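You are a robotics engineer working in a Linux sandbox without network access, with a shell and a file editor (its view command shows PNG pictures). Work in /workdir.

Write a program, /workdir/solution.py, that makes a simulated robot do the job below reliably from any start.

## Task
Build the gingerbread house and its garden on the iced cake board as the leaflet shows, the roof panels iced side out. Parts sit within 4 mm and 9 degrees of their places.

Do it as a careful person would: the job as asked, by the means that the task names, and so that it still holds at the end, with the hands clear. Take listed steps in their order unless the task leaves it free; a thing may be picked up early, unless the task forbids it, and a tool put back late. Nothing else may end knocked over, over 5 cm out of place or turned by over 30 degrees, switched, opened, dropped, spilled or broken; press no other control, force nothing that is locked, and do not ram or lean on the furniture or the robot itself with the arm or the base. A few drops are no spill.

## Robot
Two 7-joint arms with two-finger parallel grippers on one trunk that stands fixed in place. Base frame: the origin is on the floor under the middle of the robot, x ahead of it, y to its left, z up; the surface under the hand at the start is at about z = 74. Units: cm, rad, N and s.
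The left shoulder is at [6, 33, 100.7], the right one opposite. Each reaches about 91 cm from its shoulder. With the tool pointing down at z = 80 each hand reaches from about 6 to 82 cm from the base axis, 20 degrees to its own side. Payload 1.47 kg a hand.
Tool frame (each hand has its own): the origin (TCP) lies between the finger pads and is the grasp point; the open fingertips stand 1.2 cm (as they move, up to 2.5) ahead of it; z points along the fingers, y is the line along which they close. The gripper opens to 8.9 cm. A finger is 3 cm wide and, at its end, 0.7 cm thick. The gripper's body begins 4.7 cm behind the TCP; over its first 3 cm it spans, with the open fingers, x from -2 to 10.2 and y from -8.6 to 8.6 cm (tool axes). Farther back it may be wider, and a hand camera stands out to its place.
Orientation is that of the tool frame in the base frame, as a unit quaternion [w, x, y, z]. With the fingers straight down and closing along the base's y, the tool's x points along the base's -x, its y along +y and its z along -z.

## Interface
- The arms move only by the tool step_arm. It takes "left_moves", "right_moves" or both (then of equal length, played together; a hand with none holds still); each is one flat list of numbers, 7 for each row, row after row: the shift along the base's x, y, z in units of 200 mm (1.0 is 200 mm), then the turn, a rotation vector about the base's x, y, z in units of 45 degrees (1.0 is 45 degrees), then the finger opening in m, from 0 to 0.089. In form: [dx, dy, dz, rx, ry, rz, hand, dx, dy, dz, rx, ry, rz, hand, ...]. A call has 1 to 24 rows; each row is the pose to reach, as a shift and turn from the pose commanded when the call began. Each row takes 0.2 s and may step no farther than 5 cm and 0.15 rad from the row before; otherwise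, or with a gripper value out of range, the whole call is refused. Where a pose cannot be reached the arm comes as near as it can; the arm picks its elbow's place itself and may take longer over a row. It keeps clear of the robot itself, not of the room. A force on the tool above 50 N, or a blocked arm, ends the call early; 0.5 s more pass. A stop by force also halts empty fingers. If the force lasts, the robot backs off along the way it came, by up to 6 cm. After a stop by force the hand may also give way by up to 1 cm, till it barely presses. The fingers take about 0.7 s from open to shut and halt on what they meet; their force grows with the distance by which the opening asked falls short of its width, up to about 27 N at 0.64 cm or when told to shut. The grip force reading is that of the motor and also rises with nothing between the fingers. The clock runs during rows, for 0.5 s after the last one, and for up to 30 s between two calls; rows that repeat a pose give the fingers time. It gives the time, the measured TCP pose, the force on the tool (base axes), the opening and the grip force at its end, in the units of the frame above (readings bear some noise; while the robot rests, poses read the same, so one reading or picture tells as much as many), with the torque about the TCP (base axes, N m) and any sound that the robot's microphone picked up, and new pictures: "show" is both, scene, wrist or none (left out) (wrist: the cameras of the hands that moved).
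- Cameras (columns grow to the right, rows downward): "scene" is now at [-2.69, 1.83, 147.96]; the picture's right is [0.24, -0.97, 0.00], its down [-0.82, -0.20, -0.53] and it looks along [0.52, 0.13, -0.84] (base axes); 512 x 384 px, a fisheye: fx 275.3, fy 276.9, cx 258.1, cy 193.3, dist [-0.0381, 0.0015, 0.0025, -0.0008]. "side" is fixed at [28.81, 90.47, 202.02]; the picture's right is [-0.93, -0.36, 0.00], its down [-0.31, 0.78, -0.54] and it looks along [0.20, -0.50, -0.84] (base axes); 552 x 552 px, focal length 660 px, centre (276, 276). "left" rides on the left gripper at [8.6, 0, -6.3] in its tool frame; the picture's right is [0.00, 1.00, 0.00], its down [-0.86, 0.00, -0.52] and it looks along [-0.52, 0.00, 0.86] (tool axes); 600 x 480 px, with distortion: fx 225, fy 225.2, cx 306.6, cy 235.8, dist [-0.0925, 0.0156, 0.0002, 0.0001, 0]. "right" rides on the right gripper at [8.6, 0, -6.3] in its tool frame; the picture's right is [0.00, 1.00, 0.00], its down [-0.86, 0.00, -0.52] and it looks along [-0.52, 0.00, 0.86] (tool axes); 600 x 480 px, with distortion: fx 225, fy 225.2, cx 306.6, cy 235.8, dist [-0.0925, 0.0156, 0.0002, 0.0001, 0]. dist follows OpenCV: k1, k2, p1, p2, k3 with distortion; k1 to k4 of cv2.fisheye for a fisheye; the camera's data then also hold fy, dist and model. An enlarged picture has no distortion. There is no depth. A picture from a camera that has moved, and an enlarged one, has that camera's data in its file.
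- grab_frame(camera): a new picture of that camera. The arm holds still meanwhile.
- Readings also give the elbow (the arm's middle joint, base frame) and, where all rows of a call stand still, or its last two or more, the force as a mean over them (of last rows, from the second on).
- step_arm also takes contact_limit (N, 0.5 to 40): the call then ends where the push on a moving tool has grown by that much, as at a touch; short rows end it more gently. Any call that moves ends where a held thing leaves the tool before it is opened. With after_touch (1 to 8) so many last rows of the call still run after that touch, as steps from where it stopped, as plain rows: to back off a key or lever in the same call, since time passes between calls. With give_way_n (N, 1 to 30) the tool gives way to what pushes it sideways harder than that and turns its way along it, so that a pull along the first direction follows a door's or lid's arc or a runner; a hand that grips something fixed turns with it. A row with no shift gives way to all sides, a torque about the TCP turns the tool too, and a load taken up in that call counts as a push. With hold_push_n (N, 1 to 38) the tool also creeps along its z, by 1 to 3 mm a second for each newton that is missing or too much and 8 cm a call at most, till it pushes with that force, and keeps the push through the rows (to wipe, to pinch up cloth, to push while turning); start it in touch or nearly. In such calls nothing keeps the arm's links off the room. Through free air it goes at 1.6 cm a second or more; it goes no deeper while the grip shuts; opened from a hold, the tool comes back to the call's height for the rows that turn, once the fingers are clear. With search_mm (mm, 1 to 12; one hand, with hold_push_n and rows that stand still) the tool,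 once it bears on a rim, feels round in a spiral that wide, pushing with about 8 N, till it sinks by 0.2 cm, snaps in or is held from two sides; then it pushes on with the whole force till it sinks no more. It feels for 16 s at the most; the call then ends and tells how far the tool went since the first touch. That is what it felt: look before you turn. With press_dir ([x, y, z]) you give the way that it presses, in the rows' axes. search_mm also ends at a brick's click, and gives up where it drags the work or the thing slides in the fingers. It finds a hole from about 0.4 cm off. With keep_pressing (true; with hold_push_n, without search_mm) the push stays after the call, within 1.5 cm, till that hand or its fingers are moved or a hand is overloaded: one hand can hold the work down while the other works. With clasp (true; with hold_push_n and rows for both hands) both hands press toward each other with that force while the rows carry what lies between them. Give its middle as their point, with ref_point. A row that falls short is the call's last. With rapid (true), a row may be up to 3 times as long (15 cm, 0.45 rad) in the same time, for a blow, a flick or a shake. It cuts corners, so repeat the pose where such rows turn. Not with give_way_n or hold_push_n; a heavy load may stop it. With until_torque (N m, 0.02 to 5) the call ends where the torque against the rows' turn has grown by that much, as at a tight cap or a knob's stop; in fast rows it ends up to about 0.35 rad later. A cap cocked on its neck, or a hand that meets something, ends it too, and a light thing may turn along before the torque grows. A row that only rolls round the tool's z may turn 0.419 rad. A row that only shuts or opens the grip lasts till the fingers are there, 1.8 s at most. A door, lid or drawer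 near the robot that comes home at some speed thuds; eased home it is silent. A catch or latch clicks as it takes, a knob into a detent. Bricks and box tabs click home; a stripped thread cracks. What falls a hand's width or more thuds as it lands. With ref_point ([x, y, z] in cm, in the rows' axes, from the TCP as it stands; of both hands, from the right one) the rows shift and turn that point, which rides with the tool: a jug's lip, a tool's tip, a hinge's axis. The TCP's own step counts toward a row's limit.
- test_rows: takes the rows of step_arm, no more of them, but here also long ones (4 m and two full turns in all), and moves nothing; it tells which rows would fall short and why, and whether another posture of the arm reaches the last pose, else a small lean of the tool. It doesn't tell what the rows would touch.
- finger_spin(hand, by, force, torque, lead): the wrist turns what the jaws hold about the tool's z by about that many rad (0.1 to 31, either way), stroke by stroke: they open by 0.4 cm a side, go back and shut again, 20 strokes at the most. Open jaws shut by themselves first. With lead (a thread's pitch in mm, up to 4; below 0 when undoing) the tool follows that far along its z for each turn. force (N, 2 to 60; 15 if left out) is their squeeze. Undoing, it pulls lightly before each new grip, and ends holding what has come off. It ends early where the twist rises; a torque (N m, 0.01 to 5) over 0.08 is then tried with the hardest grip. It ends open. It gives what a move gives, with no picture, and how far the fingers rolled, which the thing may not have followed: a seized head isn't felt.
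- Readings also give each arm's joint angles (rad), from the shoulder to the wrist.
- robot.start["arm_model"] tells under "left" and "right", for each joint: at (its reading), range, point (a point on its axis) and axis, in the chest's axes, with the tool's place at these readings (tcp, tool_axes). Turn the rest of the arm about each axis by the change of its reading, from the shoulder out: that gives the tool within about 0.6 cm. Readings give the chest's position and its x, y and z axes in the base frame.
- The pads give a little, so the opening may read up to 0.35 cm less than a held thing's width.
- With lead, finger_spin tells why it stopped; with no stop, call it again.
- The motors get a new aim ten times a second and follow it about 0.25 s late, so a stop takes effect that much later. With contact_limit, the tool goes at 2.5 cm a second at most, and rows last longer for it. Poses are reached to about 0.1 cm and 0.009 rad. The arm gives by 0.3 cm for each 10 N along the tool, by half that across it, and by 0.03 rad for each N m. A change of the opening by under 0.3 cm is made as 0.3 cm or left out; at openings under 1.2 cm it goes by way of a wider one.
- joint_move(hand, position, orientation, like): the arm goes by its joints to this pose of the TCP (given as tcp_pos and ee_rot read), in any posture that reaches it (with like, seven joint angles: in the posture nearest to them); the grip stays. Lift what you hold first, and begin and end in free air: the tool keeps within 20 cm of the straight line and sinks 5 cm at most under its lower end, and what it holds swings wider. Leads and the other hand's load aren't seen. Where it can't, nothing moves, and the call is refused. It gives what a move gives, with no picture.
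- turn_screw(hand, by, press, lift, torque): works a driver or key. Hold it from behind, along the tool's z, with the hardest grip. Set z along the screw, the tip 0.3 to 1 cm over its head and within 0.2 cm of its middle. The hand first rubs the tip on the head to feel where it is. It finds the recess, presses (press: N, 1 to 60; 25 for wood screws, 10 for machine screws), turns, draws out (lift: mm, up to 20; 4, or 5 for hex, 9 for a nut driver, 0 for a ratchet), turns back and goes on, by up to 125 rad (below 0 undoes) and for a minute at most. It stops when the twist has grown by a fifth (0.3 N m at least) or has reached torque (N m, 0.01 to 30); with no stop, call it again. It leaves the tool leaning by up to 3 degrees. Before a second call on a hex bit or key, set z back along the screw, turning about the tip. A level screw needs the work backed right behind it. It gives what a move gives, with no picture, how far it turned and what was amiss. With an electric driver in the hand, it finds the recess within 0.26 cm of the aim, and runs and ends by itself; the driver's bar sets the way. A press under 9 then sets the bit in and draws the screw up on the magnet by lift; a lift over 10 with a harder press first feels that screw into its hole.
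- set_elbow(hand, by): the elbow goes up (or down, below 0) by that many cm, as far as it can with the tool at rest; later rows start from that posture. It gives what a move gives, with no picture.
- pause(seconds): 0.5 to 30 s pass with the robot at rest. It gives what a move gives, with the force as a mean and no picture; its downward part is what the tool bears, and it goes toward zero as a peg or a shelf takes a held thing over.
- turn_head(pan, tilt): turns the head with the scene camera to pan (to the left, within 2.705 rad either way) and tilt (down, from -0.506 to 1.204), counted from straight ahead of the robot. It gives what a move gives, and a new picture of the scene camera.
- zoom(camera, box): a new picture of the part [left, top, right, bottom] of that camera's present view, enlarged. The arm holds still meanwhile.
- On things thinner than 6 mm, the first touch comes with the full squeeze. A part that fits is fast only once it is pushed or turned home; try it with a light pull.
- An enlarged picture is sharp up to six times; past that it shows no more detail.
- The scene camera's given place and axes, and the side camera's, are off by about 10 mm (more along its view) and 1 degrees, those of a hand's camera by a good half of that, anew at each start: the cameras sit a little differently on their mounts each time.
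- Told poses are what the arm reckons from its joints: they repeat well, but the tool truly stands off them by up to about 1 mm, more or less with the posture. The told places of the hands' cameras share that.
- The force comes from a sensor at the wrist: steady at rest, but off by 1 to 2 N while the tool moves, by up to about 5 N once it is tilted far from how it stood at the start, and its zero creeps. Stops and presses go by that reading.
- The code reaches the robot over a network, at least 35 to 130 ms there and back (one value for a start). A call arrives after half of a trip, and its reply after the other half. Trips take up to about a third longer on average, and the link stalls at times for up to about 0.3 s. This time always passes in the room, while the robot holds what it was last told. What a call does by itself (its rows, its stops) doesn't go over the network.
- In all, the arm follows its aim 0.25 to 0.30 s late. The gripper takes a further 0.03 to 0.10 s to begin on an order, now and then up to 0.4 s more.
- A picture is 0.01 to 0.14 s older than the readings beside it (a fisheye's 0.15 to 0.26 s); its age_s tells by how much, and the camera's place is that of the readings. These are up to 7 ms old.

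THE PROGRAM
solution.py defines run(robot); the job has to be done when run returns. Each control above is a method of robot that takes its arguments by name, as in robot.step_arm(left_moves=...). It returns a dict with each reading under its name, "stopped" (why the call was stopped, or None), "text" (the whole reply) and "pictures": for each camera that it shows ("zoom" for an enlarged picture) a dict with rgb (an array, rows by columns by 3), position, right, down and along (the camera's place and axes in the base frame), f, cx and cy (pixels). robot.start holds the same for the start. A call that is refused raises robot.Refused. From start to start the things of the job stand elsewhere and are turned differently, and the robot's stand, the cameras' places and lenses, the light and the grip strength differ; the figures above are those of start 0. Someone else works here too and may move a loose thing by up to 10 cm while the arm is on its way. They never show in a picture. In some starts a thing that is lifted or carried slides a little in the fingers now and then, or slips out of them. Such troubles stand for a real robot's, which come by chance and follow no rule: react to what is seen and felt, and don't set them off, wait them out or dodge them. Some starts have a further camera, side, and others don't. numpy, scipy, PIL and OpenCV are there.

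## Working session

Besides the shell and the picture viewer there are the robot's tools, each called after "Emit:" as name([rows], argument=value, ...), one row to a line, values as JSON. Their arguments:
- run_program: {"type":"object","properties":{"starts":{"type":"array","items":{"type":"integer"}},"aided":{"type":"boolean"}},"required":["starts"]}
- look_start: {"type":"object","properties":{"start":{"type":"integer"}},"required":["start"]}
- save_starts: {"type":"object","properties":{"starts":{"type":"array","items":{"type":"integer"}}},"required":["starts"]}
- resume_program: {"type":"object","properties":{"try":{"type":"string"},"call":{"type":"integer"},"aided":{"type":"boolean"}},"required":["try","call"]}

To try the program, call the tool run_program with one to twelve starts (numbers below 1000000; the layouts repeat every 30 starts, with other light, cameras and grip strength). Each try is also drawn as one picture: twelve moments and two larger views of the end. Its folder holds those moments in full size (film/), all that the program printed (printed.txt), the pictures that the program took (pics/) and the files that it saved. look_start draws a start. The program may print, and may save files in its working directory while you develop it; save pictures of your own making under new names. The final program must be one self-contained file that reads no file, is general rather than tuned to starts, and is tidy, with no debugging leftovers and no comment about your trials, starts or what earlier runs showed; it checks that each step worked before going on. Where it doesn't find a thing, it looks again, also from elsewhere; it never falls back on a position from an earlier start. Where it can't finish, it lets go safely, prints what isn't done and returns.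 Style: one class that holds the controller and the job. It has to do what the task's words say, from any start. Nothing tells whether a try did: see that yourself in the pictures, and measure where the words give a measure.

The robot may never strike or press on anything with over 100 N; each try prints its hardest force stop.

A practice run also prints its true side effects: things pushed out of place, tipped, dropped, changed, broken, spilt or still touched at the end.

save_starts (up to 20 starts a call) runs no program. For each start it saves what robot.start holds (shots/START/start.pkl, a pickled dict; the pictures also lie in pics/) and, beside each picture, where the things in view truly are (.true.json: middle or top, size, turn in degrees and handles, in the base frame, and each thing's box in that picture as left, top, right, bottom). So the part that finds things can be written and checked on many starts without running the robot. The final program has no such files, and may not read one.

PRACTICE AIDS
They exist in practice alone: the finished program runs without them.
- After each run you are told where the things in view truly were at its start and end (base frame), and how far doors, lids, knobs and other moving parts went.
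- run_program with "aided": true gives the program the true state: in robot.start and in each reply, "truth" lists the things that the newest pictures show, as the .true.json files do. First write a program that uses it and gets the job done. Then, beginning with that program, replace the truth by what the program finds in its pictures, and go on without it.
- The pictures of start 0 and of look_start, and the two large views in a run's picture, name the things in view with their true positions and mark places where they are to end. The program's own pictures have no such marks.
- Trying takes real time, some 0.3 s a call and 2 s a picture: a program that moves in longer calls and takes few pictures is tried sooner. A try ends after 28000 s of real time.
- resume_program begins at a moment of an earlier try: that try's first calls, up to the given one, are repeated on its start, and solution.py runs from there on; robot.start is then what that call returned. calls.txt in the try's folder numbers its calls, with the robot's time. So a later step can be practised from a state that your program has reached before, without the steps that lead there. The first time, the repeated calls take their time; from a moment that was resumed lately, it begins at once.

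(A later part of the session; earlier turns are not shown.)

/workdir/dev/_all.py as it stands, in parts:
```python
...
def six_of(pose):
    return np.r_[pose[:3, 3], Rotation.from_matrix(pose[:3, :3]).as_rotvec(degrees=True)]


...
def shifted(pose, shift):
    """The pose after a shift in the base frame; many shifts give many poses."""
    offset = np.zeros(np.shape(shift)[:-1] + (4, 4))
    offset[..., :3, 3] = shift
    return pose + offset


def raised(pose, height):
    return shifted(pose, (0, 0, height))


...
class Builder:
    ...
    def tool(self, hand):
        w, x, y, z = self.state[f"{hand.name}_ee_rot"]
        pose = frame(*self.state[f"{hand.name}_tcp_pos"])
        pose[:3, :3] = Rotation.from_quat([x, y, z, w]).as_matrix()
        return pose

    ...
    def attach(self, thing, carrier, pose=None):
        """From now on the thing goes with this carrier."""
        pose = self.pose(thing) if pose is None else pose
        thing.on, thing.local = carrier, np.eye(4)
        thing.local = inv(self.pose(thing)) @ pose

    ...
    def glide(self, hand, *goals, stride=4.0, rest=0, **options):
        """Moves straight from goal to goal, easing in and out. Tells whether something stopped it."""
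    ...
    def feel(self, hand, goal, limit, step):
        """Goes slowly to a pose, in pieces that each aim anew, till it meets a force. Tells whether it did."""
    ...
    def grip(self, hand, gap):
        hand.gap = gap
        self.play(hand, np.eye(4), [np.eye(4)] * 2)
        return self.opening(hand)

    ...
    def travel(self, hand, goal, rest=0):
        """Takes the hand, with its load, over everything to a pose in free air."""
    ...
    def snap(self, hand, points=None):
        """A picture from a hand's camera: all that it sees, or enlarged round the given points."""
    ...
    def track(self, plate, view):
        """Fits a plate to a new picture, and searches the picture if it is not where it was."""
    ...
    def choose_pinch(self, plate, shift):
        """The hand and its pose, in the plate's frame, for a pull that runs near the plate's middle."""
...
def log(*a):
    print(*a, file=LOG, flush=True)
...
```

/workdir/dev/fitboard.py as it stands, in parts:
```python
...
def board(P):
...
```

```bash
cd /workdir; cat src/l_handle.py src/m_job.py src/z_dev.py
```

```text
    # ------------------------------------------------------------ taking parts and setting them down

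    def squeeze(self, hand, part, width):
        """Shuts the fingers, on a gumdrop only lightly. Tells whether the part is between them."""
        if hand.gap > width + 0.9:
            self.grip(hand, width + 0.6)
        if not part.soft:
            return -0.4 < self.grip(hand, 0) - width < 0.2 + 0.1 * width
        for gap in width - np.array([0.15, 0.19, 0.23, 0.27]):
            self.grip(hand, gap)
            if self.grip_force(hand) > 2.2 and self.opening(hand) > gap + 0.04:
                return True
            self.grip(hand, gap + 0.4)
        return False

    def close_on(self, hand, part, grasp, width):
        """Lowers the open fingers over a part, shuts them and lifts it a little."""
        pose, gap = self.pose(part) @ grasp, hand.gap
        self.servo(hand, backed(pose, max(0, self.tool(hand)[2, 3] - pose[2, 3] - 2.5)), 0.08)
        self.feel(hand, pose, 4 if part.loose else 6, 0.35)
        if norm((self.tool(hand) - pose)[:3, 3]) < 0.25 and self.squeeze(hand, part, width):
            seen = inv(self.tool(hand)) @ self.pose(part)
            part.on, part.local = hand, inv(grasp)
            part.local[[0, 2], 3] = seen[[0, 2], 3]
            log("   gripped", hand.gap, self.opening(hand), self.grip_force(hand))
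            self.lift(hand, 2, stride=0.8)
            return
        log("   missed", six_of(inv(pose) @ self.tool(hand)), self.opening(hand), self.grip_force(hand))
        self.grip(hand, gap)
        self.glide(hand, backed(self.tool(hand), 5), stride=1.5)
        part.loose = True
        raise Trouble(f"the {part.name} did not come between the fingers")

    def pick(self, part, plan):
        """Looks once more from above a part, and takes it."""
        hand = plan.hand
        hand.gap = plan.gap
        self.travel(hand, self.within_reach(hand, backed(self.pose(part) @ plan.grasp, 7)), rest=2)
        if not part.loose:
            view = self.confirm(part.rack, hand)
        else:
            view = self.snap(hand, np.vstack([self.extent(part) + 1.5 * way for way in grid((-1, 1), (-1, 1), (0,))]))
        if part.soft:
            self.fit(part, [view], (0.5, 0.5, 0, 0, 0, 0) if self.pose(part)[2, 2] > 0.7 else (0, 0.5, 0.5, 10, 0, 0), 0.5)
        elif part.name == "candy stick":
            self.fit(part, [view], (0.2, 0.2 if part.loose else 0.05, 0, 0, 0, 0.3), 0.3)
        elif part.loose:
            flat = abs(self.pose(part)[2, 1]) > 0.7
            self.fit(part, [view], (0.2, 0, 0.2, 0, 1, 0) if flat else (0.1, 0.2, 0, 0, 0, 1), 0.3)
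        log("   coverage", round(self.coverage(part, [view]), 2), self.compare(part))
        if self.coverage(part, [view]) < 0.3:
            self.lose(part)
            raise Trouble(f"the {part.name} is not where it was")
        self.close_on(hand, part, plan.grasp, plan.width)

    def let_go(self, hand, gap):
        self.grip(hand, gap)
        self.glide(hand, self.tool(hand) @ frame(z=-3.5), stride=0.6)
        self.lift(hand, 3.5, rest=2)

    def ferry(self, part, avoid=None):
        """Brings a loose part to a free and handy spot of the table, and stands it up there if it can."""
        handy = np.array([45.0, self.middle(part)[1] / 2 if part.soft else 15 * part.rack.hand.side, TABLE])
        free = self.free_table(part, handy, avoid)
        plan = self.plan_gumdrop(part, free.points, 0.1, (0, 15, 30)) if part.soft else self.plan_turning(part, free)
        if part.soft and plan.cost == np.inf:
            plan = self.plan_gumdrop(part, free.points, 0.1, ())
        part.stuck = plan.cost == np.inf
        if part.stuck:
            raise OutOfReach(f"no way to take the {part.name}")
        log("   ferry", round(plan.cost, 1), plan.hand.name, plan.gap, pose_text(plan.grasp), pose_text(plan.place))
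        hand = plan.hand
        self.pick(part, plan)
        goal = plan.place @ inv(part.local)
        self.travel(hand, self.within_reach(hand, raised(goal, 4)), rest=2)
        self.feel(hand, raised(goal, -0.05 if part.soft else -0.2), 3, 0.15)
        log("   set down", self.tool(hand)[2, 3] - goal[2, 3], self.compare(part))
        self.attach(part, None, plan.rest)
        self.let_go(hand, plan.gap)

    def stand(self, hand, part):
        """Stands the held part upright on a free spot of the table close by, and opens the fingers."""
        here, foot = self.tool(hand), -part.bodies[0][0].verts[:, 2].min()
        free = self.free_table(part, here[:3, 3])
        places = shifted(TURNS, free.points[:, None]) if part.soft else self.laid_out(part, frame(z=foot), free)
        poses = places.reshape(-1, 4, 4) @ inv(part.local)
        detour = (norm((poses - here)[:, :2, 3], axis=1) / 15
                  + abs(self.wrist(hand, poses).twist - self.wrist(hand, here).twist) / 120)
        cost, goal = self.easiest(hand, poses, 2.0, self.relief(), detour)
        if cost == np.inf:
            raise Trouble(f"no room to stand the {part.name}")
        self.travel(hand, self.within_reach(hand, raised(goal, 4.5)), rest=2)
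        self.feel(hand, raised(goal, -0.3), 3, 0.15)
        log("   stood at", self.tool(hand)[2, 3] - goal[2, 3], round(cost, 1), self.compare(part))
        self.attach(part, None, level(self.pose(part), TABLE + foot))
        part.loose = True
        self.grip(hand, min(self.opening(hand) + 1.15, 8.9))

    def release(self):
        """Puts down whatever the hands hold: upright on a free spot, or else right below."""
        for hand in self.hands:
            part = self.load(hand)
            if part is not None:
                with contextlib.suppress(Trouble):
                    self.stand(hand, part)
                if self.held(part):
                    self.feel(hand, raised(self.tool(hand), TABLE - self.tool(hand)[2, 3]), 3, 0.4)
                    self.lose(part)
                self.let_go(hand, max(hand.gap, min(self.opening(hand) + 0.4, 8.9)))

    def regrip(self, hand, part):
        """Takes a panel anew that may have slid in the fingers."""
        grasp = inv(part.local)
        self.stand(hand, part)
        turn, lean = 180 * round(heading(-grasp[:3, 0]) / 180), np.degrees(np.arcsin(-grasp[2, 0]))
        self.close_on(hand, part, hand_pose(0, 0, part.grip, turn, lean), part.width)

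    def check_icing(self, hand, part):
        """Looks at a face of a standing roof panel, and notes which way round the panel stands."""
        face = apply(self.pose(part), grid(np.arange(-4, 4.1, 0.1), (0,), np.arange(4.5, 7.5, 0.1)))
        hand.gap = 3.0
        for side in (-1, 1):
            normal = side * self.pose(part)[:3, 1]
            sides = heading(normal) - heading(hand.shoulder - face.mean(0)) + np.array([0, 25, -25])
            pose = next(self.vantages(hand, face.mean(0) + 0.9 * normal, 18, (35, 45, 55), sides), None)
            if pose is not None:
                view = self.look_from(hand, pose, face.mean(0), 8)
                brown = sample(np.float32(self.coloured(view, "brown")),
                               project(view, apply(self.eye(view), face + normal * THICK / 2))).mean()
                log("   icing", side, brown, view.n)
                if brown < 0.5:
                    break
                if (brown < 0.88) != (side < 0):
                    part.local = part.local @ frame(yaw=180)
                return
        if not part.loose:
            self.inspect(part.rack, hand)
        part.loose = True
        raise Trouble("the roof panel's faces are not to be seen")

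    def sink(self, hand, part, goal, way):
        """Lowers the held part against a way into its place, feeling for it on a rim. Tells whether it may be let go."""
        def left_over():
            return (self.tool(hand) - goal)[:3, 3] @ way

        start, hooked = shifted(goal, (part.entry + 0.4) * way), part.name == "roof panel"
        if not self.feel(hand, start, 5, 0.35):
            self.servo(hand, start)
            self.feel(hand, shifted(goal, -(0.04 if part.soft else 0.1) * way), 3 if part.soft or hooked else 7, 0.14)
        log("   sank", six_of(inv(goal) @ self.tool(hand)), round(left_over(), 2), self.state[hand.name + "_contact_force"], self.compare(part))
        if hooked:
            return left_over() < part.entry
        if part.soft or part.name == "candy stick":
            return True
        if part.entry == RAIL and 0.35 < left_over() < RAIL + 0.25:
            self.play(hand, np.eye(4), [np.eye(4)] * 4, hold_push_n=3, search_mm=5, press_dir=[0, 0, -1])
            log("   searched", six_of(inv(goal) @ self.tool(hand)), round(left_over(), 2), self.state[hand.name + "_contact_force"], self.compare(part))
        return left_over() < (0.35 if part.entry == RAIL else 1.0)

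    def settle(self, hand, gumdrop, pose):
        """Goes back to a gumdrop whose edge has caught on its ring, and moves it the way that it leans."""
        goal = shifted(pose, 0.12 * unit(self.pose(gumdrop)[:3, 2] * (1, 1, 0)))
        self.glide(hand, pose @ frame(z=-3.5))
        self.feel(hand, pose, 3, 0.3)
        if self.squeeze(hand, gumdrop, gumdrop.width):
            self.servo(hand, raised(goal, 0.1), 0.03)
            self.feel(hand, raised(goal, -0.1), 2, 0.07)

    def verify(self, part, views):
        """Whether pictures of the board show a part in its place. If not, the part counts as loose."""
        self.attach(part, self.board, self.board.local @ part.place)
        hidden = sum(len(self.edge_marks(view, part, 0.1).points) for view in views) < 20
        support = self.fit(part, views, (0.3, 0.3, 0.1, 5, 5, 0) if part.soft else (0.4, 0.4, 0.2, 3, 3, 3), 0.5)
        log("   verify", part.name, round(support, 2), round(self.coverage(part, views), 2), hidden, self.compare(part))
        part.loose = self.coverage(part, views) < 0.3 or not (hidden or support > 0.45 and self.seated(part))
        if not part.loose:
            part.local = part.place
        return not part.loose

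    def put(self, hand, part, place):
        """Sets the held part into its place on the board and lets go, unless it does not go in."""
        def goal():
            return self.board.local @ place @ inv(part.local)

        def hover():
            return self.within_reach(hand, raised(shifted(goal(), part.entry * way), max(3.5, 7 - part.entry)))

        way = (self.board.local @ place)[:3, 2] if part.name == "roof panel" else np.array([0.0, 0.0, 1.0])
        self.travel(hand, hover(), rest=2)
        log("   hover", self.opening(hand), self.grip_force(hand), self.compare(part))
        self.confirm(self.board, hand)
        if part.soft:
            self.fit(part, [self.snap(hand, self.extent(part))], (0.1, 0.1, 0.05, 3, 3, 0), 0.3)
        if not self.sink(hand, part, goal(), way):
            self.glide(hand, shifted(self.tool(hand), 1.5 * way), hover(), stride=1.0)
            self.regrip(hand, part)
            raise Trouble(f"the {part.name} did not go into its place")
        self.attach(part, self.board, self.board.local @ part.place)
        part.loose = True
        for tries_left in (2, 1, 0):
            pose = self.tool(hand)
            self.let_go(hand, part.width + {"roof panel": 0.6, "candy stick": 0.5}.get(part.name, 1.0))
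            view = self.confirm(self.board, hand)
            if part.soft:
                view, wide = self.snap(hand, self.extent(part)), view
                view.camera = wide.camera
            if self.verify(part, [view]):
                return
            if not (tries_left and part.soft and self.misplacement(part)[0] < 0.4 and self.coverage(part, [view]) > 0.85):
                raise Trouble(f"the {part.name} does not sit in its place")
            self.settle(hand, part, pose)

    def fetch(self, part):
        """Takes a part so that it can go into its place, by way of the table if need be.

        Gives the plan for it, or nothing if the part turns out to sit in its place.
        """
        for _ in range(4):
            if part.loose:
                self.find(part)
                if self.seated(part):
                    return None
            plan = self.plan_placing(part)
            if plan.cost < np.inf and part.name == "roof panel":
                self.check_icing(plan.hand, part)
                plan = self.plan_placing(part)
            if plan.cost < np.inf:
                log("   plan", round(plan.cost, 1), plan.hand.name, pose_text(self.pose(part)), pose_text(plan.grasp))
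                self.pick(part, plan)
                return plan
            if not part.loose:
                break
            self.ferry(part)
        raise OutOfReach(f"no way to bring the {part.name} to its place")

    def install(self, part):
        """Brings a part to its place."""
        if self.held(part) and self.opening(part.on) > part.width + 1:
            self.release()
        plan = None if self.held(part) else self.fetch(part)
        if self.held(part):
            cost, place = self.choose_place(part.on, part, inv(part.local), self.relief())
            if cost == np.inf and plan is None:
                raise OutOfReach(f"no way to place the {part.name}")
            self.put(part.on, part, place if cost < np.inf else inv(self.board.local) @ plan.place)

    # ------------------------------------------------------------ the whole job

    def persist(self, step, *arguments):
        """Does a step, and begins it anew after a trouble."""
        trouble = None
        for _ in range(8):
            try:
                if isinstance(trouble, OutOfReach) and step != self.arrange:
                    self.arrange()
                return step(*arguments)
            except (Trouble, self.robot.Refused) as error:
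                trouble = error
                log("TROUBLE", trouble); self.mark("trouble")
        raise Trouble(str(trouble))

    def review(self):
        """Looks the board over from several sides, and reopens the steps that no longer hold."""
        point = apply(self.board.local, (0, 0, ICING + 3))
        hand = self.free_hands(point)[0]
        hand.gap = 8.9
        self.inspect(self.board, hand)
        views = self.circle(hand, apply(self.board.local, (0, 0, ICING + 3)), 17, 24, (20, 35, 50), 3)
        if not views:
            raise Trouble("the board is not to be seen")
        for part in self.parts:
            part.done = part.done and self.verify(part, views)

    def finish(self, part):
        """Installs a part, unless that would mean pulling it out from under another."""
        if any(other.done and other.name == CARRIES.get(part.name) for other in self.parts):
            self.find(part)
            if not self.seated(part):
                raise Trouble(f"the {part.name} has shifted under the parts on it")
        else:
            self.install(part)
        self.attach(part, self.board, self.board.local @ part.place)
        part.done, part.loose = True, False

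    def work(self):
        self.persist(self.survey)
        self.mark("surveyed")
        self.persist(self.arrange)
        self.mark("arranged")
        self.build()

    def build(self):
        for _ in range(3):
            for part in self.parts:
                if not part.done:
                    self.persist(self.finish, part)
                    self.mark("put " + part.name)
            self.persist(self.put_back)
            self.mark("back")
            self.persist(self.review)
            if all(part.done for part in self.parts):
                return

    def run(self):
        """Does the job, takes the hands away, and tells what is left undone."""
        for step in (self.work, self.release, self.put_back, self.withdraw):
            try:
                step()
            except (Trouble, self.robot.Refused) as trouble:
                print(f"Gave up: {trouble}.")
        undone = [part.name for part in self.parts if not part.done]
        print(f"Not done: {', '.join(undone)}." if undone else "The house and its garden are built.")


def run(robot):
    Builder(robot).run()


# ======== development harness ========
import pickle, time, os, traceback, json
np.set_printoptions(suppress=True, linewidth=200, precision=2)
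LOG = open('log.txt', 'w')
def log(*a):
    print(*a, file=LOG, flush=True)
TRACE = open('trace.pkl', 'wb') if LOG.name == 'log.txt' else None
class Counting:
    last = {}; owner = None
    def watch(s, truth):
        b = s.owner
        if not truth or b is None or b.board.local is None: return
        for i, p in enumerate(b.parts):
            if not p.done or p.soft or b.held(b.board): s.last.pop(i, None); continue
            V = np.vstack([sh.verts for sh, _ in p.bodies]); c = apply(b.pose(p), (V.min(0) + V.max(0)) / 2)
            t = min((t for t in truth if p.name in t['name']), key=lambda t: norm(t['centre'] - c), default=None)
            if t is None or i not in s.last and norm(t['centre'] - c) > 1: continue
            now = np.array(t['centre']); n = sum(p.name in t['name'] for t in truth)
            if i in s.last and norm(now - s.last[i]) > 0.15 and (n == 2 or p.name == 'candy stick' or norm(now - s.last[i]) < 3): log(f'   #{s.n} MOVED {p.name} {i}', (now - s.last[i]) @ b.board.local[:3, :3])
            elif i in s.last: continue
            s.last[i] = now
    def __init__(s, robot, n=0): s.robot = robot; s.n = n; s.start = robot.start; s.Refused = robot.Refused; s.t = 0
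    def __getattr__(s, name):
        def call(**k):
            r = getattr(s.robot, name)(**k); s.n += 1; s.t = r.get('t', s.t)
            if name != 'zoom':
                pickle.dump(dict(n=s.n, name=name, args=k, text=r.get('text'), state={a: b for a, b in r.items() if a not in ('pictures', 'text', 'arm_model')}), TRACE); TRACE.flush()
            s.watch(r.get('truth'))
            if r.get('stopped'): log(f'   #{s.n} stopped:', r['stopped'][:90])
            for line in r.get('text', '').split('\n'):
                if any(w in line.lower() for w in ('sound', 'heard', 'microphone', 'short', 'slid')): log(f'   #{s.n} text:', line[:200])
            return r
        return call
def overlay(b, v, k=1):
    bodies, near, owner = b.draw(v); im = cv2.resize(v.rgb[:, :, ::-1], None, fx=k, fy=k, interpolation=cv2.INTER_CUBIC)
    for i, body in enumerate(bodies):
        pts, out = outline_points(v, body.shape, body.pose, 4); c = apply(body.pose, pts); px = project(v, c)
        if not len(px): continue
        ok = inside(v, px) & (sample(owner, px - 1.5 * out, cv2.INTER_NEAREST) == i) & (1 / np.maximum(sample(near, px - 1.5 * out, cv2.INTER_NEAREST), 1e-6) > c[:, 2] - 1.5)
        q = np.rint((px[ok] + 0.5) * k - 0.5).astype(int); im[q[:, 1], q[:, 0]] = (0, 255, 255) if body.thing is None else (255, 0, 255) if body.colour in ('rail', 'green', 'icing') else (0, 255, 0)
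    return im[::-1, ::-1].copy()
def pose_text(P):
    return f'{P[:3,3]} ypr {Rotation.from_matrix(P[:3,:3]).as_euler("ZYX",degrees=True)}'
BOARD_OFF = np.zeros(3)
class Dev(Builder):
    def new_view(self, hand, picture):
        v = super().new_view(hand, picture); v.rgb = picture['rgb']; v.n = getattr(self.robot, 'n', 0)
        if hasattr(self.robot, 'n'):
            pickle.dump(dict(picture=picture, hand=hand.name, world=self.dump()), open(f'v{v.n:04d}.pkl', 'wb'))
        return v
    def dump(self):
        d = {k: v for k, v in self.__dict__.items() if k not in ('robot', 'views')}
        d['state'] = {k: v for k, v in self.state.items() if k not in ('pictures', 'text', 'arm_model')}
        import zlib
        return zlib.compress(pickle.dumps(d), 1)
    def restore(self, blob):
        import zlib
        self.__dict__.update(pickle.loads(zlib.decompress(blob)))
        for t in self.parts:
            t.__dict__.update(vars(KINDS[t.name]))
            if not hasattr(t, 'stuck'): t.stuck = False
        if not hasattr(self, 'chance'):
            self.chance = np.random.default_rng(0); self.drawn = [(p, p.home) for p in self.drawn]
    def compare(self, thing):
        T = self.state.get('truth')
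        if not T or 'gumdrop' in thing.name or 'rack' in thing.name or thing.local is None: return ''
        V = np.vstack([sh.verts for sh, _ in thing.bodies]); P = self.pose(thing); c = apply(P, (V.min(0) + V.max(0)) / 2)
        t = min((t for t in T if thing.name in t['name']), key=lambda t: norm(t['centre'] - c), default=None)
        if t is None: return ''
        B = next((q for q in T if 'board' in q['name']), None); extra = ''
        if B is not None and hasattr(thing, 'place') and thing.on is self.board:
            yaw = heading(self.board.local[:3, 0]); yaw += (B['yaw'] - yaw + 90) % 180 - 90
            TB = frame(*B['centre'][:2], TABLE, yaw) @ shifted(np.eye(4), BOARD_OFF)
            extra = f" TRUE {apply(inv(TB), t['centre']) - apply(thing.place, (V.min(0) + V.max(0)) / 2)}"
        return extra + f" true-belief {(t['centre'] - c) @ P[:3, :3]} yaw {(t['yaw'] - heading(P[:3, 0]) + 90) % 180 - 90:.1f} tilt {t['tilt']}"
    def servo(self, hand, goal, within=0.05):
        n = self.robot.n; super().servo(hand, goal, within); log(f'   servo {self.robot.n - n}x', six_of(inv(goal) @ self.tool(hand)))
    def reconcile(self, hand, sightings):
        w = super().reconcile(hand, sightings); log('   mount', hand.name, len(sightings), hand.mount, round(w, 1), self.compare(self.board)); return w
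    def mark(self, name):
        open(f'c{self.robot.n:04d}.pkl', 'wb').write(self.dump())
        log(f'== #{self.robot.n} t={self.robot.t:.0f} cpu={time.process_time():.0f} real={time.time()-T0:.0f} {name}')
    def fit(self, thing, views, slack, reach):
        before = thing.local; s = super().fit(thing, views, slack, reach)
        if not getattr(self, 'quiet', 0): log(f'   fit {thing.name} v{[v.n for v in views]} reach {reach} support {s:.2f} moved {six_of(inv(before) @ thing.local)}', self.compare(thing))
        if hasattr(self.robot, 'n'): cv2.imwrite(f'v{views[-1].n:04d}.jpg', overlay(self, views[-1]))
        return s
T0 = time.time()
def run(robot):
    b = Dev.__new__(Dev) if RESUME else Dev(Counting(robot))
    if RESUME:
        state = robot.start; b.robot = Counting(robot)
        base = f'/workdir/runs/{RESUME[0]}/%s{RESUME[1]:04d}.pkl'
        b.restore(open(base % 'c', 'rb').read() if os.path.exists(base % 'c') else pickle.load(open(base % 'v', 'rb'))['world']); b.robot.n = RESUME[1]
        if 'left_tcp_pos' in state: b.state = state
    b.robot.owner = b
    try:
        script(b)
    except Exception:
        log(traceback.format_exc()); print(traceback.format_exc()[-300:])
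    b.mark('end')
```

```bash
cd /workdir; cat dev/s4.py; cat dev/build.py; cat dev/ed.py; grep -v "fit \|servo" runs/031_start34/log.txt | cut -c1-220 | head -60; nproc
```

```text
def rel(b):
    T=b.state['truth']; g=lambda k: np.array([t['centre'] for t in T if k in t['name']])
    ref=np.vstack([g('tree'),g('wall')]).mean(0); ax=b.board.local[:3,1]
    return ' '.join('%s %s'%(k[:2],np.round((g(k)-ref)@ax,2)) for k in ('gable','roof','candy'))+' tilt %s'%[t['tilt'] for t in T if 'gable' in t['name']]
def slide(b,shift,soft,lift,mode):
    plate=b.board; shift=np.array(shift,float); log('TRY',shift,soft,lift,mode)
    hand,pinch=b.choose_pinch(plate,shift); hand.gap=3.2
    b.travel(hand,raised(plate.local@pinch,7),rest=2); b.track(plate,b.snap(hand)); start=plate.local@pinch; log('R before',rel(b), hand.name, pinch[:3,3])
    b.glide(hand,raised(start,7),raised(start,5))
    if not b.feel(hand,raised(start,0.3),6,0.3): b.feel(hand,raised(start,-0.35),3,0.08)
    if soft: b.grip(hand,2.1); b.grip(hand,1.7)
    b.grip(hand,0); log('R pinch ',rel(b),b.opening(hand))
    b.attach(plate,hand); b.lift(hand,lift); z=b.tool(hand)[2,3]
    for k in range(2):
        if mode=='feel': b.feel(hand,shifted(b.tool(hand),shift/2),20,0.5)
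        elif mode=='slow': b.feel(hand,shifted(b.tool(hand),shift/2),20,0.2)
        else: b.glide(hand,shifted(b.tool(hand),shift/2),stride=mode)
        log('R moved ',rel(b),b.state[hand.name+'_contact_force'],round(b.tool(hand)[2,3]-z,2))
    b.lift(hand,-lift); b.attach(plate,None); b.grip(hand,2.8); b.lift(hand,7,rest=2); b.track(plate,b.snap(hand)); log('R after ',rel(b))
def script(b):
    b.quiet=1
    slide(b,(16,0,0),0,0.2,'feel')
    slide(b,(-16,0,0),1,0.2,'slow')
    slide(b,(16,0,0),1,0.2,0.6)
    slide(b,(-16,0,0),1,0.0,'feel')
    slide(b,(16,0,0),1,0.4,'feel')
    slide(b,(-16,0,0),1,0.2,1.5)
    slide(b,(16,0,0),1,0.2,'slow')
"""build.py SCRIPTFILE [RUN CALL] -> solution.py with the dev harness"""
import sys,glob
src=''.join(open(f).read() for f in sorted(glob.glob('/workdir/src/[a-y]_*.py')))
if sys.argv[1]=='final': out=src
else:
    out=src+open('/workdir/src/z_dev.py').read()+f"\nRESUME={(sys.argv[2],int(sys.argv[3])) if len(sys.argv)>2 else None!r}\n"+open(sys.argv[1]).read()
compile(out,'solution.py','exec'); open('/workdir/solution.py','w').write(out)
def sub(f,a,b,n=1):
    f='/workdir/src/'+f; s=open(f).read(); assert s.count(a)>=1,(f,a); open(f,'w').write(s.replace(a,b) if n==0 else s.replace(a,b,n))
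def method(f,name,text):
    """replace a method (and its decorators) by text"""
    import re
    f='/workdir/src/'+f; s=open(f).read()
    m=re.search(r'(    @\w+\n)?    def '+name+r'\(.*?(?=\n\n    (def |@|# ---)|\Z)',s,re.S); assert m,name
    tail=s[m.end():]
    if not text.strip(): tail=tail[2:]
    open(f,'w').write(s[:m.start()]+text.strip('\n')+(tail if tail or not text.strip() else '\n'))
TRY [16.  0.  0.] 0 0.2 feel
R before ga [ 3.6  -3.64] ro [-0.12 -0.11] ca [-0.02] tilt [0, 0] right [-9.8  -9.2   4.08]
   #537 stopped: stopped in row 10 (right hand): the force on the tool changed by as much as was asked; the
R pinch  ga [ 3.5  -3.64] ro [-0.12 -0.11] ca [-0.12] tilt [0, 0] 1.57
R moved  ga [ 0.25 -0.24] ro [ 3.28 -3.22] ca [0.1] tilt [0, 0] [-7.8, -0.5, 2.4] 0.01
R moved  ga [ 0.32 -0.17] ro [ 3.34 -3.16] ca [0.07] tilt [0, 0] [-6.3, 0.4, 1.6] -0.02
R after  ga [ 3.55 -3.67] ro [-0.23 -0.29] ca [-0.37] tilt [0, 0]
TRY [-16.   0.   0.] 1 0.2 slow
R before ga [ 3.55 -3.67] ro [-0.23 -0.3 ] ca [-0.37] tilt [0, 0] right [-9.8  -9.2   4.08]
R pinch  ga [ 3.55 -3.67] ro [-0.23 -0.3 ] ca [-0.37] tilt [0, 0] 1.57
R moved  ga [ 0.35 -0.24] ro [ 3.26 -3.24] ca [0.06] tilt [0, 1] [8.3, -0.3, 0.2] 0.05
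R moved  ga [ 0.35 -0.24] ro [ 3.26 -3.24] ca [-0.04] tilt [0, 0] [7.3, -0.5, 0.4] 0.05
R after  ga [ 3.63 -3.59] ro [-0.32  0.06] ca [-0.69] tilt [0, 0]
TRY [16.  0.  0.] 1 0.2 0.6
R before ga [ 3.63 -3.59] ro [-0.32  0.05] ca [-0.69] tilt [0, 0] right [-9.8  -9.2   4.08]
R pinch  ga [ 3.63 -3.59] ro [-0.32  0.05] ca [-0.69] tilt [0, 0] 1.57
R moved  ga [ 0.3  -0.19] ro [ 3.31 -3.19] ca [0.01] tilt [0, 0] [-6.9, 0.7, 1.9] 0.02
R moved  ga [ 0.22 -0.17] ro [ 3.33 -3.17] ca [0.03] tilt [0, 1] [-8.3, -0.4, 3.9] 0.0
R after  ga [ 3.57 -3.64] ro [-0.34 -0.12] ca [-0.83] tilt [0, 1]
TRY [-16.   0.   0.] 1 0.0 feel
R before ga [ 3.57 -3.64] ro [-0.34 -0.12] ca [-0.83] tilt [0, 1] right [-9.8  -9.2   4.08]
   #584 stopped: stopped in row 10 (right hand): the force on the tool changed by as much as was asked; the
R pinch  ga [ 3.57 -3.64] ro [-0.34 -0.12] ca [-0.83] tilt [0, 1] 1.57
R moved  ga [ 0.3  -0.29] ro [ 3.2 -3.2] ca [-0.01] tilt [0, 0] [6.8, 0.3, -0.1] 0.02
R moved  ga [ 0.3  -0.29] ro [ 3.3 -3.2] ca [-0.01] tilt [0, 0] [6.9, 0.3, -0.3] 0.04
R after  ga [ 3.6  -3.53] ro [-0.35  0.03] ca [-0.71] tilt [0, 0]
TRY [16.  0.  0.] 1 0.4 feel
R before ga [ 3.6  -3.53] ro [-0.35  0.03] ca [-0.71] tilt [0, 0] right [-9.8  -9.2   4.08]
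   #599 stopped: stopped in row 9 (right hand): the force on the tool changed by as much as was asked; the 
R pinch  ga [ 3.6  -3.53] ro [-0.35  0.03] ca [-0.71] tilt [0, 0] 1.57
R moved  ga [ 0.29 -0.1 ] ro [ 3.28 -3.22] ca [-0.03] tilt [0, 1] [-3.1, 0.7, -5.7] 0.11
R moved  ga [ 0.25 -0.04] ro [ 3.35 -3.25] ca [0.04] tilt [0, 1] [-3.2, 0.2, -5.4] 0.13
R after  ga [ 3.58 -3.63] ro [-0.44 -0.21] ca [-1.03] tilt [0, 1]
TRY [-16.   0.   0.] 1 0.2 1.5
R before ga [ 3.58 -3.63] ro [-0.44 -0.22] ca [-1.03] tilt [0, 1] right [-9.8  -9.2   4.08]
   #614 stopped: stopped in row 10 (right hand): the force on the tool changed by as much as was asked; the
R pinch  ga [ 3.56 -3.65] ro [-0.45 -0.23] ca [-1.05] tilt [0, 1] 1.57
R moved  ga [ 0.27 -0.12] ro [ 3.27 -3.23] ca [-0.04] tilt [0, 1] [4.5, -0.5, -3.3] 0.01
R moved  ga [ 0.22 -0.27] ro [ 3.22 -3.28] ca [-0.09] tilt [0, 0] [4.7, -0.4, -4.5] 0.03
R after  ga [ 3.59 -3.62] ro [-0.47 -0.17] ca [-1.02] tilt [0, 0]
TRY [16.  0.  0.] 1 0.2 slow
R before ga [ 3.59 -3.62] ro [-0.47 -0.16] ca [-1.02] tilt [0, 0] right [-9.8  -9.2   4.08]
   #629 stopped: stopped in row 10 (right hand): the force on the tool changed by as much as was asked; the
R pinch  ga [ 3.59 -3.62] ro [-0.47 -0.16] ca [-1.02] tilt [0, 0] 1.57
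R moved  ga [ 0.22 -0.08] ro [ 3.3 -3.3] ca [-0.02] tilt [0, 0] [-6.2, 0.0, 1.2] 0.05
R moved  ga [ 0.23 -0.06] ro [ 3.22 -3.28] ca [-0.] tilt [0, 0] [-7.8, -0.2, 2.5] 0.04
R after  ga [ 3.58 -3.63] ro [-0.61 -0.64] ca [-1.63] tilt [0, 0]
== #643 t=1475 cpu=16 real=2417 end
2
```

```bash
cd /workdir; cat > dev/s4.py <<'EOF'
def rel(b):
    T=b.state['truth']; g=lambda k: np.array([t['centre'] for t in T if k in t['name']])
    ref=np.vstack([g('tree'),g('wall'),g('gable')]).mean(0); ax=b.board.local[:3,1]
    return np.r_[(g('roof')-ref)@ax,(g('candy')-ref)@ax]
def slide(b,shift,lift,mode):
    plate=b.board; shift=np.array(shift,float)
    hand,pinch=b.choose_pinch(plate,shift); hand.gap=3.2
    b.travel(hand,raised(plate.local@pinch,7),rest=2); b.track(plate,b.snap(hand)); start=plate.local@pinch; r0=rel(b); p0=plate.local
    b.glide(hand,raised(start,7),raised(start,5))
    if not b.feel(hand,raised(start,0.3),6,0.3): b.feel(hand,raised(start,-0.35),3,0.08)
    b.grip(hand,0)
    b.attach(plate,hand); b.lift(hand,lift); z=b.tool(hand)[2,3]
    st=b.glide(hand,shifted(b.tool(hand),shift),stride=mode); f=b.state[hand.name+'_contact_force']
    b.lift(hand,-lift); b.attach(plate,None); b.grip(hand,2.8); b.lift(hand,7,rest=2); b.track(plate,b.snap(hand)); r1=rel(b)
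    log('TRY',shift,lift,mode,hand.name,st,f,'creep',r1-r0 if len(r1)==len(r0) else None,'now',r1,'yaw',round(six_of(inv(p0)@plate.local)[5],1))
def script(b):
    b.quiet=1
    for lift,mode in ((0.2,1.5),(0.2,3.0),(0.1,4.5),(0.3,4.5),(0.1,2.2),(0.2,3.0)):
        for s in (1,-1): slide(b,(14*s,0,0),lift,mode)
EOF
python dev/build.py dev/s4.py 028_start34 532
```

```text
(no output)
```

Emit:
resume_program(try="028_start34", call=532, aided=true)

```text
start 34: the program ran to its end; ended at 1498 s after 144 calls; force stops 0; side effects: none; picture: runs/032_start34/film.png
truly, at the start (base frame, cm): iced cake board middle [66.1, -0.3, 75.0], turned -85.0 degrees; gingerbread wall middle [44.0, 38.6, 78.2], turned -96.0 degrees; gingerbread gable middle [61.3, 30.4, 80.9], turned -96.0 degrees; gingerbread roof panel middle [49.4, 31.6, 79.2], turned -96.0 degrees; tree foot middle [64.4, -26.5, 77.5], turned -88.0 degrees; tree top middle [69.9, -26.3, 78.8], turned -88.0 degrees; gingerbread man middle [58.9, -26.7, 78.1], turned -88.0 degrees; gingerbread fence middle [53.4, -26.4, 76.6], turned -88.0 degrees; gingerbread wall middle [42.8, 25.8, 78.2], turned -96.0 degrees; gingerbread gable middle [66.8, 29.9, 80.9], turned -96.0 degrees; gingerbread roof panel middle [55.1, 31.0, 79.2], turned -96.0 degrees; tree foot middle [64.8, -36.5, 77.5], turned -88.0 degrees; tree top middle [70.3, -36.3, 78.8], turned -88.0 degrees; gingerbread man middle [59.3, -36.7, 78.1], turned -88.0 degrees; gingerbread fence middle [53.8, -37.4, 76.6], turned -88.0 degrees; candy stick middle [56.8, 20.4, 76.3], turned -6.0 degrees
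truly, at the end (base frame, cm): iced cake board middle [48.3, -1.1, 75.0], turned -86.0 degrees; gingerbread wall middle [52.4, 3.7, 78.6], turned -176.0 degrees; gingerbread gable middle [56.3, -0.5, 81.3], turned -86.0 degrees; gingerbread roof panel middle [52.4, 2.5, 84.4], turned -176.0 degrees; tree foot middle [51.9, 10.2, 77.9], turned 4.0 degrees; tree top middle [52.0, 10.1, 79.2], turned -86.0 degrees; gingerbread man middle [43.3, 5.6, 78.5], turned -86.0 degrees; gingerbread fence middle [38.4, 7.4, 77.0], turned -86.0 degrees; gingerbread wall middle [53.0, -5.3, 78.6], turned -176.0 degrees; gingerbread gable middle [49.1, -1.0, 81.3], turned -86.0 degrees; gingerbread roof panel middle [52.8, -4.0, 84.4], turned 4.0 degrees; tree foot middle [53.5, -11.7, 77.9], turned 4.0 degrees; tree top middle [53.5, -11.7, 79.2], turned -86.0 degrees; gingerbread man middle [44.2, -8.4, 78.5], turned -86.0 degrees; gingerbread fence middle [39.8, -10.9, 77.0], turned -86.0 degrees; candy stick middle [52.5, -0.7, 87.8], turned 4.0 degrees
```

```bash
cd /workdir; grep "TRY\|==\|Trace\|Error" runs/032_start34/log.txt | cut -c1-220; for d in runs/028_*; do echo $d $(grep layout $d/log.txt | head -1 | sed 's/array//g' | cut -c1-160); done
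```

```text
TRY [14.  0.  0.] 0.2 1.5 right False [-7.9, 0.1, 4.1] creep [ 0.02  0.03 -0.02] now [-0.1  -0.08 -0.04] yaw -1.0
TRY [-14.   0.   0.] 0.2 1.5 right False [6.4, -0.2, -1.4] creep [-0.01 -0.01 -0.06] now [-0.1  -0.1  -0.11] yaw 1.0
TRY [14.  0.  0.] 0.2 3.0 right False [-7.2, -0.9, 1.0] creep [ 0.05 -0.03  0.02] now [-0.05 -0.13 -0.09] yaw -1.2
TRY [-14.   0.   0.] 0.2 3.0 right False [5.3, -0.3, -3.8] creep [-0.07  0.05 -0.01] now [-0.13 -0.08 -0.1 ] yaw 0.7
TRY [14.  0.  0.] 0.1 4.5 right False [-7.8, 0.1, 4.2] creep [ 0.01 -0.05 -0.03] now [-0.12 -0.13 -0.12] yaw -1.3
TRY [-14.   0.   0.] 0.1 4.5 right False [6.5, -1.1, 1.1] creep [-0.01  0.04 -0.04] now [-0.12 -0.1  -0.16] yaw 0.5
TRY [14.  0.  0.] 0.3 4.5 right False [-5.3, 0.3, -1.2] creep [ 0.01  0.04 -0.03] now [-0.11 -0.07 -0.19] yaw -1.1
TRY [-14.   0.   0.] 0.3 4.5 right False [4.3, 0.0, -4.2] creep [-0.03 -0.03  0.03] now [-0.13 -0.1  -0.16] yaw 0.9
TRY [14.  0.  0.] 0.1 2.2 right False [-7.5, 0.5, 2.0] creep [-0.06 -0.04 -0.1 ] now [-0.19 -0.14 -0.26] yaw -1.0
TRY [-14.   0.   0.] 0.1 2.2 right False [5.6, 0.6, -1.3] creep [ 0.01 -0.01  0.05] now [-0.17 -0.15 -0.21] yaw 1.0
TRY [14.  0.  0.] 0.2 3.0 right False [-5.7, 0.9, 0.9] creep [-0.01  0.02 -0.03] now [-0.17 -0.12 -0.25] yaw -1.1
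TRY [-14.   0.   0.] 0.2 3.0 right False [4.7, -0.2, -4.0] creep [ 0.08 -0.01  0.04] now [-0.08 -0.14 -0.21] yaw 0.8
== #676 t=1497 cpu=22 real=666 end
runs/028_start30 layout [('garden rack', ([ -7.5, -10.5, 0. ])), ('board', ([-3., -9., 0.]))]
runs/028_start31 layout [('garden rack', ([ -6., -12., 0.])), ('board', ([-21., -12., 0.])), ('house rack', ([-7.5, -3. , 0. ]))]
runs/028_start32 layout [('board', ([-13.5, -1.5, 0. ])), ('house rack', ([-6., 0., 0.])), ('garden rack', ([-6., 0., 0.]))]
runs/028_start33 layout [('garden rack', ([ 0., -9., 0.])), ('board', ([-21., -15., 0.])), ('house rack', ([-6. , -1.5, 0. ]))]
runs/028_start34 layout [('board', ([-18., 0., 0.]))]
runs/028_start35 layout [('house rack', ([-10.5, 1.5, 0. ])), ('garden rack', ([-6. , -1.5, 0. ]))]
runs/028_start36 layout [('board', ([-16.5, 0. , 0. ])), ('house rack', ([-13.5, -1.5, 0. ])), ('garden rack', ([-6., 0., 0.]))]
runs/028_start37 layout [('garden rack', ([-9., -6., 0.])), ('board', ([-18., -9., 0.]))]
runs/028_start38 layout [('garden rack', ([-6., -6., 0.])), ('board', ([-12. , -7.5, 0. ])), ('house rack', ([-7.5, 0. , 0. ]))]
runs/028_start39 layout [('board', ([-10.5, 1.5, 0. ])), ('house rack', ([-9. , -1.5, 0. ])), ('garden rack', ([-7.5, 0. , 0. ]))]
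```

```bash
cd /workdir; for s in 31 34 35 38 39; do echo "--- $s"; awk '/== .* back/{f=1} f' runs/028_start$s/log.txt | grep -v "servo\|fit board\|stopped" | grep -B1 -A0 "misplacement\|TROUBLE\|plan \|located\|expected\|layout" | grep -v "^--" | sed 's/true-belief.*//' | paste - - 2>/dev/null | grep -i "stick\|roof\|gumdrop\|TROUBLE" | cut -c1-170 | head -9; done
```

```text
--- 31
   verify roof panel 0.75 0.8 False  TRUE [ 0.18 -0.11 -0.02] 	   misplacement 0.42 1.3
   verify roof panel 0.79 0.89 False  TRUE [ 0.16 -0.16 -0.02] 	   misplacement 0.33 0.9
   verify candy stick 0.67 0.64 False  TRUE [ 0.2  -0.28 -0.06] 	   misplacement 0.55 0.2
   verify yellow gumdrop 0.92 0.97 False 	   misplacement 0.13 1.1
   verify red gumdrop 0.83 0.96 False 	   misplacement 0.07 3.2
   verify purple gumdrop 0.83 0.94 False 	   misplacement 0.12 4.5
   verify orange gumdrop 0.92 0.97 False 	   misplacement 0.09 7.9
   fit roof panel v[681, 684, 687] reach 0.5 support 0.75 moved [-0.12  0.07 -0.1   0.6   1.02  0.21]  	   expected 0.75 0.83
   misplacement 0.42 0.2	TROUBLE no way to take the roof panel
--- 34
   verify roof panel 0.81 0.89 False  TRUE [ 0.03 -0.3  -0.02] 	   misplacement 0.29 0.9
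   verify roof panel 0.77 0.93 False  TRUE [-0.01 -0.47 -0.02] 	   misplacement 0.44 0.4
   verify candy stick 0.83 0.78 False  TRUE [-0.05 -0.48 -0.06] 	   misplacement 0.61 0.6
   verify yellow gumdrop 0.91 0.89 False 	   misplacement 0.1 2.7
   verify red gumdrop 0.95 0.95 False 	   misplacement 0.12 2.4
   verify purple gumdrop 0.96 0.87 False 	   misplacement 0.15 2.2
   verify orange gumdrop 0.97 0.95 False 	   misplacement 0.14 1.2
   fit roof panel v[563, 567, 570] reach 0.5 support 0.88 moved [ 0.01  0.02  0.07 -0.15  0.16 -0.03]  	   expected 0.88 0.94
   misplacement 0.4 0.7	TROUBLE no way to take the roof panel
--- 35
   verify roof panel 0.83 1.0 False  TRUE [-0.07 -0.4  -0.02] 	   misplacement 0.47 1.7
   verify roof panel 0.83 1.0 False  TRUE [-0.13 -0.09 -0.02] 	   misplacement 0.37 0.3
   verify candy stick 0.49 0.65 False  TRUE [-0.07  0.18 -0.06] 	   misplacement 0.22 0.1
   verify yellow gumdrop 0.96 0.98 False 	   misplacement 0.09 1.8
   verify red gumdrop 0.99 0.97 False 	   misplacement 0.09 1.8
   verify purple gumdrop 0.97 0.87 False 	   misplacement 0.12 2.1
   verify orange gumdrop 0.86 0.99 False 	   misplacement 0.08 2.3
   misplacement 0.08 1.2	   fit roof panel v[620, 625, 628] reach 0.5 support 0.75 moved [-0.11 -0.02 -0.14  0.93  1.29  1.29]  
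TROUBLE the roof panel has shifted under the parts on it	   fit roof panel v[633, 638, 642] reach 0.5 support 0.90 moved [-0.02  0.04  0.   -0.21  0.21  0.05]  
--- 38
   verify roof panel 0.86 0.9 False  TRUE [-0.09 -0.08 -0.02] 	   misplacement 0.24 1.7
   verify roof panel 0.76 0.84 False  TRUE [-0.19 -0.09 -0.02] 	   misplacement 0.31 1.7
   verify candy stick 0.73 0.75 False  TRUE [-0.11 -0.28 -0.06] 	   misplacement 0.54 0.5
   verify yellow gumdrop 0.96 0.95 False 	   misplacement 0.07 1.1
   verify red gumdrop 0.99 0.96 False 	   misplacement 0.07 2.3
   verify purple gumdrop 0.99 0.9 False 	   misplacement 0.05 2.2
   verify orange gumdrop 1.0 0.97 False 	   misplacement 0.04 3.4
   fit candy stick v[648, 652, 656] reach 0.5 support 0.49 moved [-0.28  0.19 -0.07 -0.64 -1.09  0.37]  	   expected 0.49 0.85
   fit candy stick v[648, 652, 656] reach 0.6 support 0.48 moved [ 0.18 -0.53  0.72  0.52 11.76 10.26]  	   located 1.63 0.48 [62.45 12.8  87.66] ypr [ 84.04  -2.68 -82.8
--- 39
   verify roof panel 0.71 0.87 False  TRUE [-0.06 -0.12 -0.02] 	   misplacement 0.21 0.8
   verify roof panel 0.84 0.87 False  TRUE [-0.16 -0.12 -0.02] 	   misplacement 0.42 0.9
   verify candy stick 0.65 0.65 False  TRUE [-0.1  -0.17 -0.06] 	   misplacement 0.52 0.5
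   verify yellow gumdrop 0.98 0.95 False 	   misplacement 0.15 3.7
   verify red gumdrop 0.89 0.96 False 	   misplacement 0.15 3.4
   verify purple gumdrop 0.93 0.86 False 	   misplacement 0.07 2.8
   verify orange gumdrop 0.86 0.97 False 	   misplacement 0.18 5.6
   fit roof panel v[588, 592, 595] reach 0.5 support 0.61 moved [-0.15 -0.02 -0.01 -0.28  0.71  1.17]  	   expected 0.61 0.81
   fit roof panel v[588, 592, 595] reach 0.5 support 0.61 moved [-0.05  0.33 -0.05 -0.39  0.35  1.51]  	   expected 0.61 0.81
```

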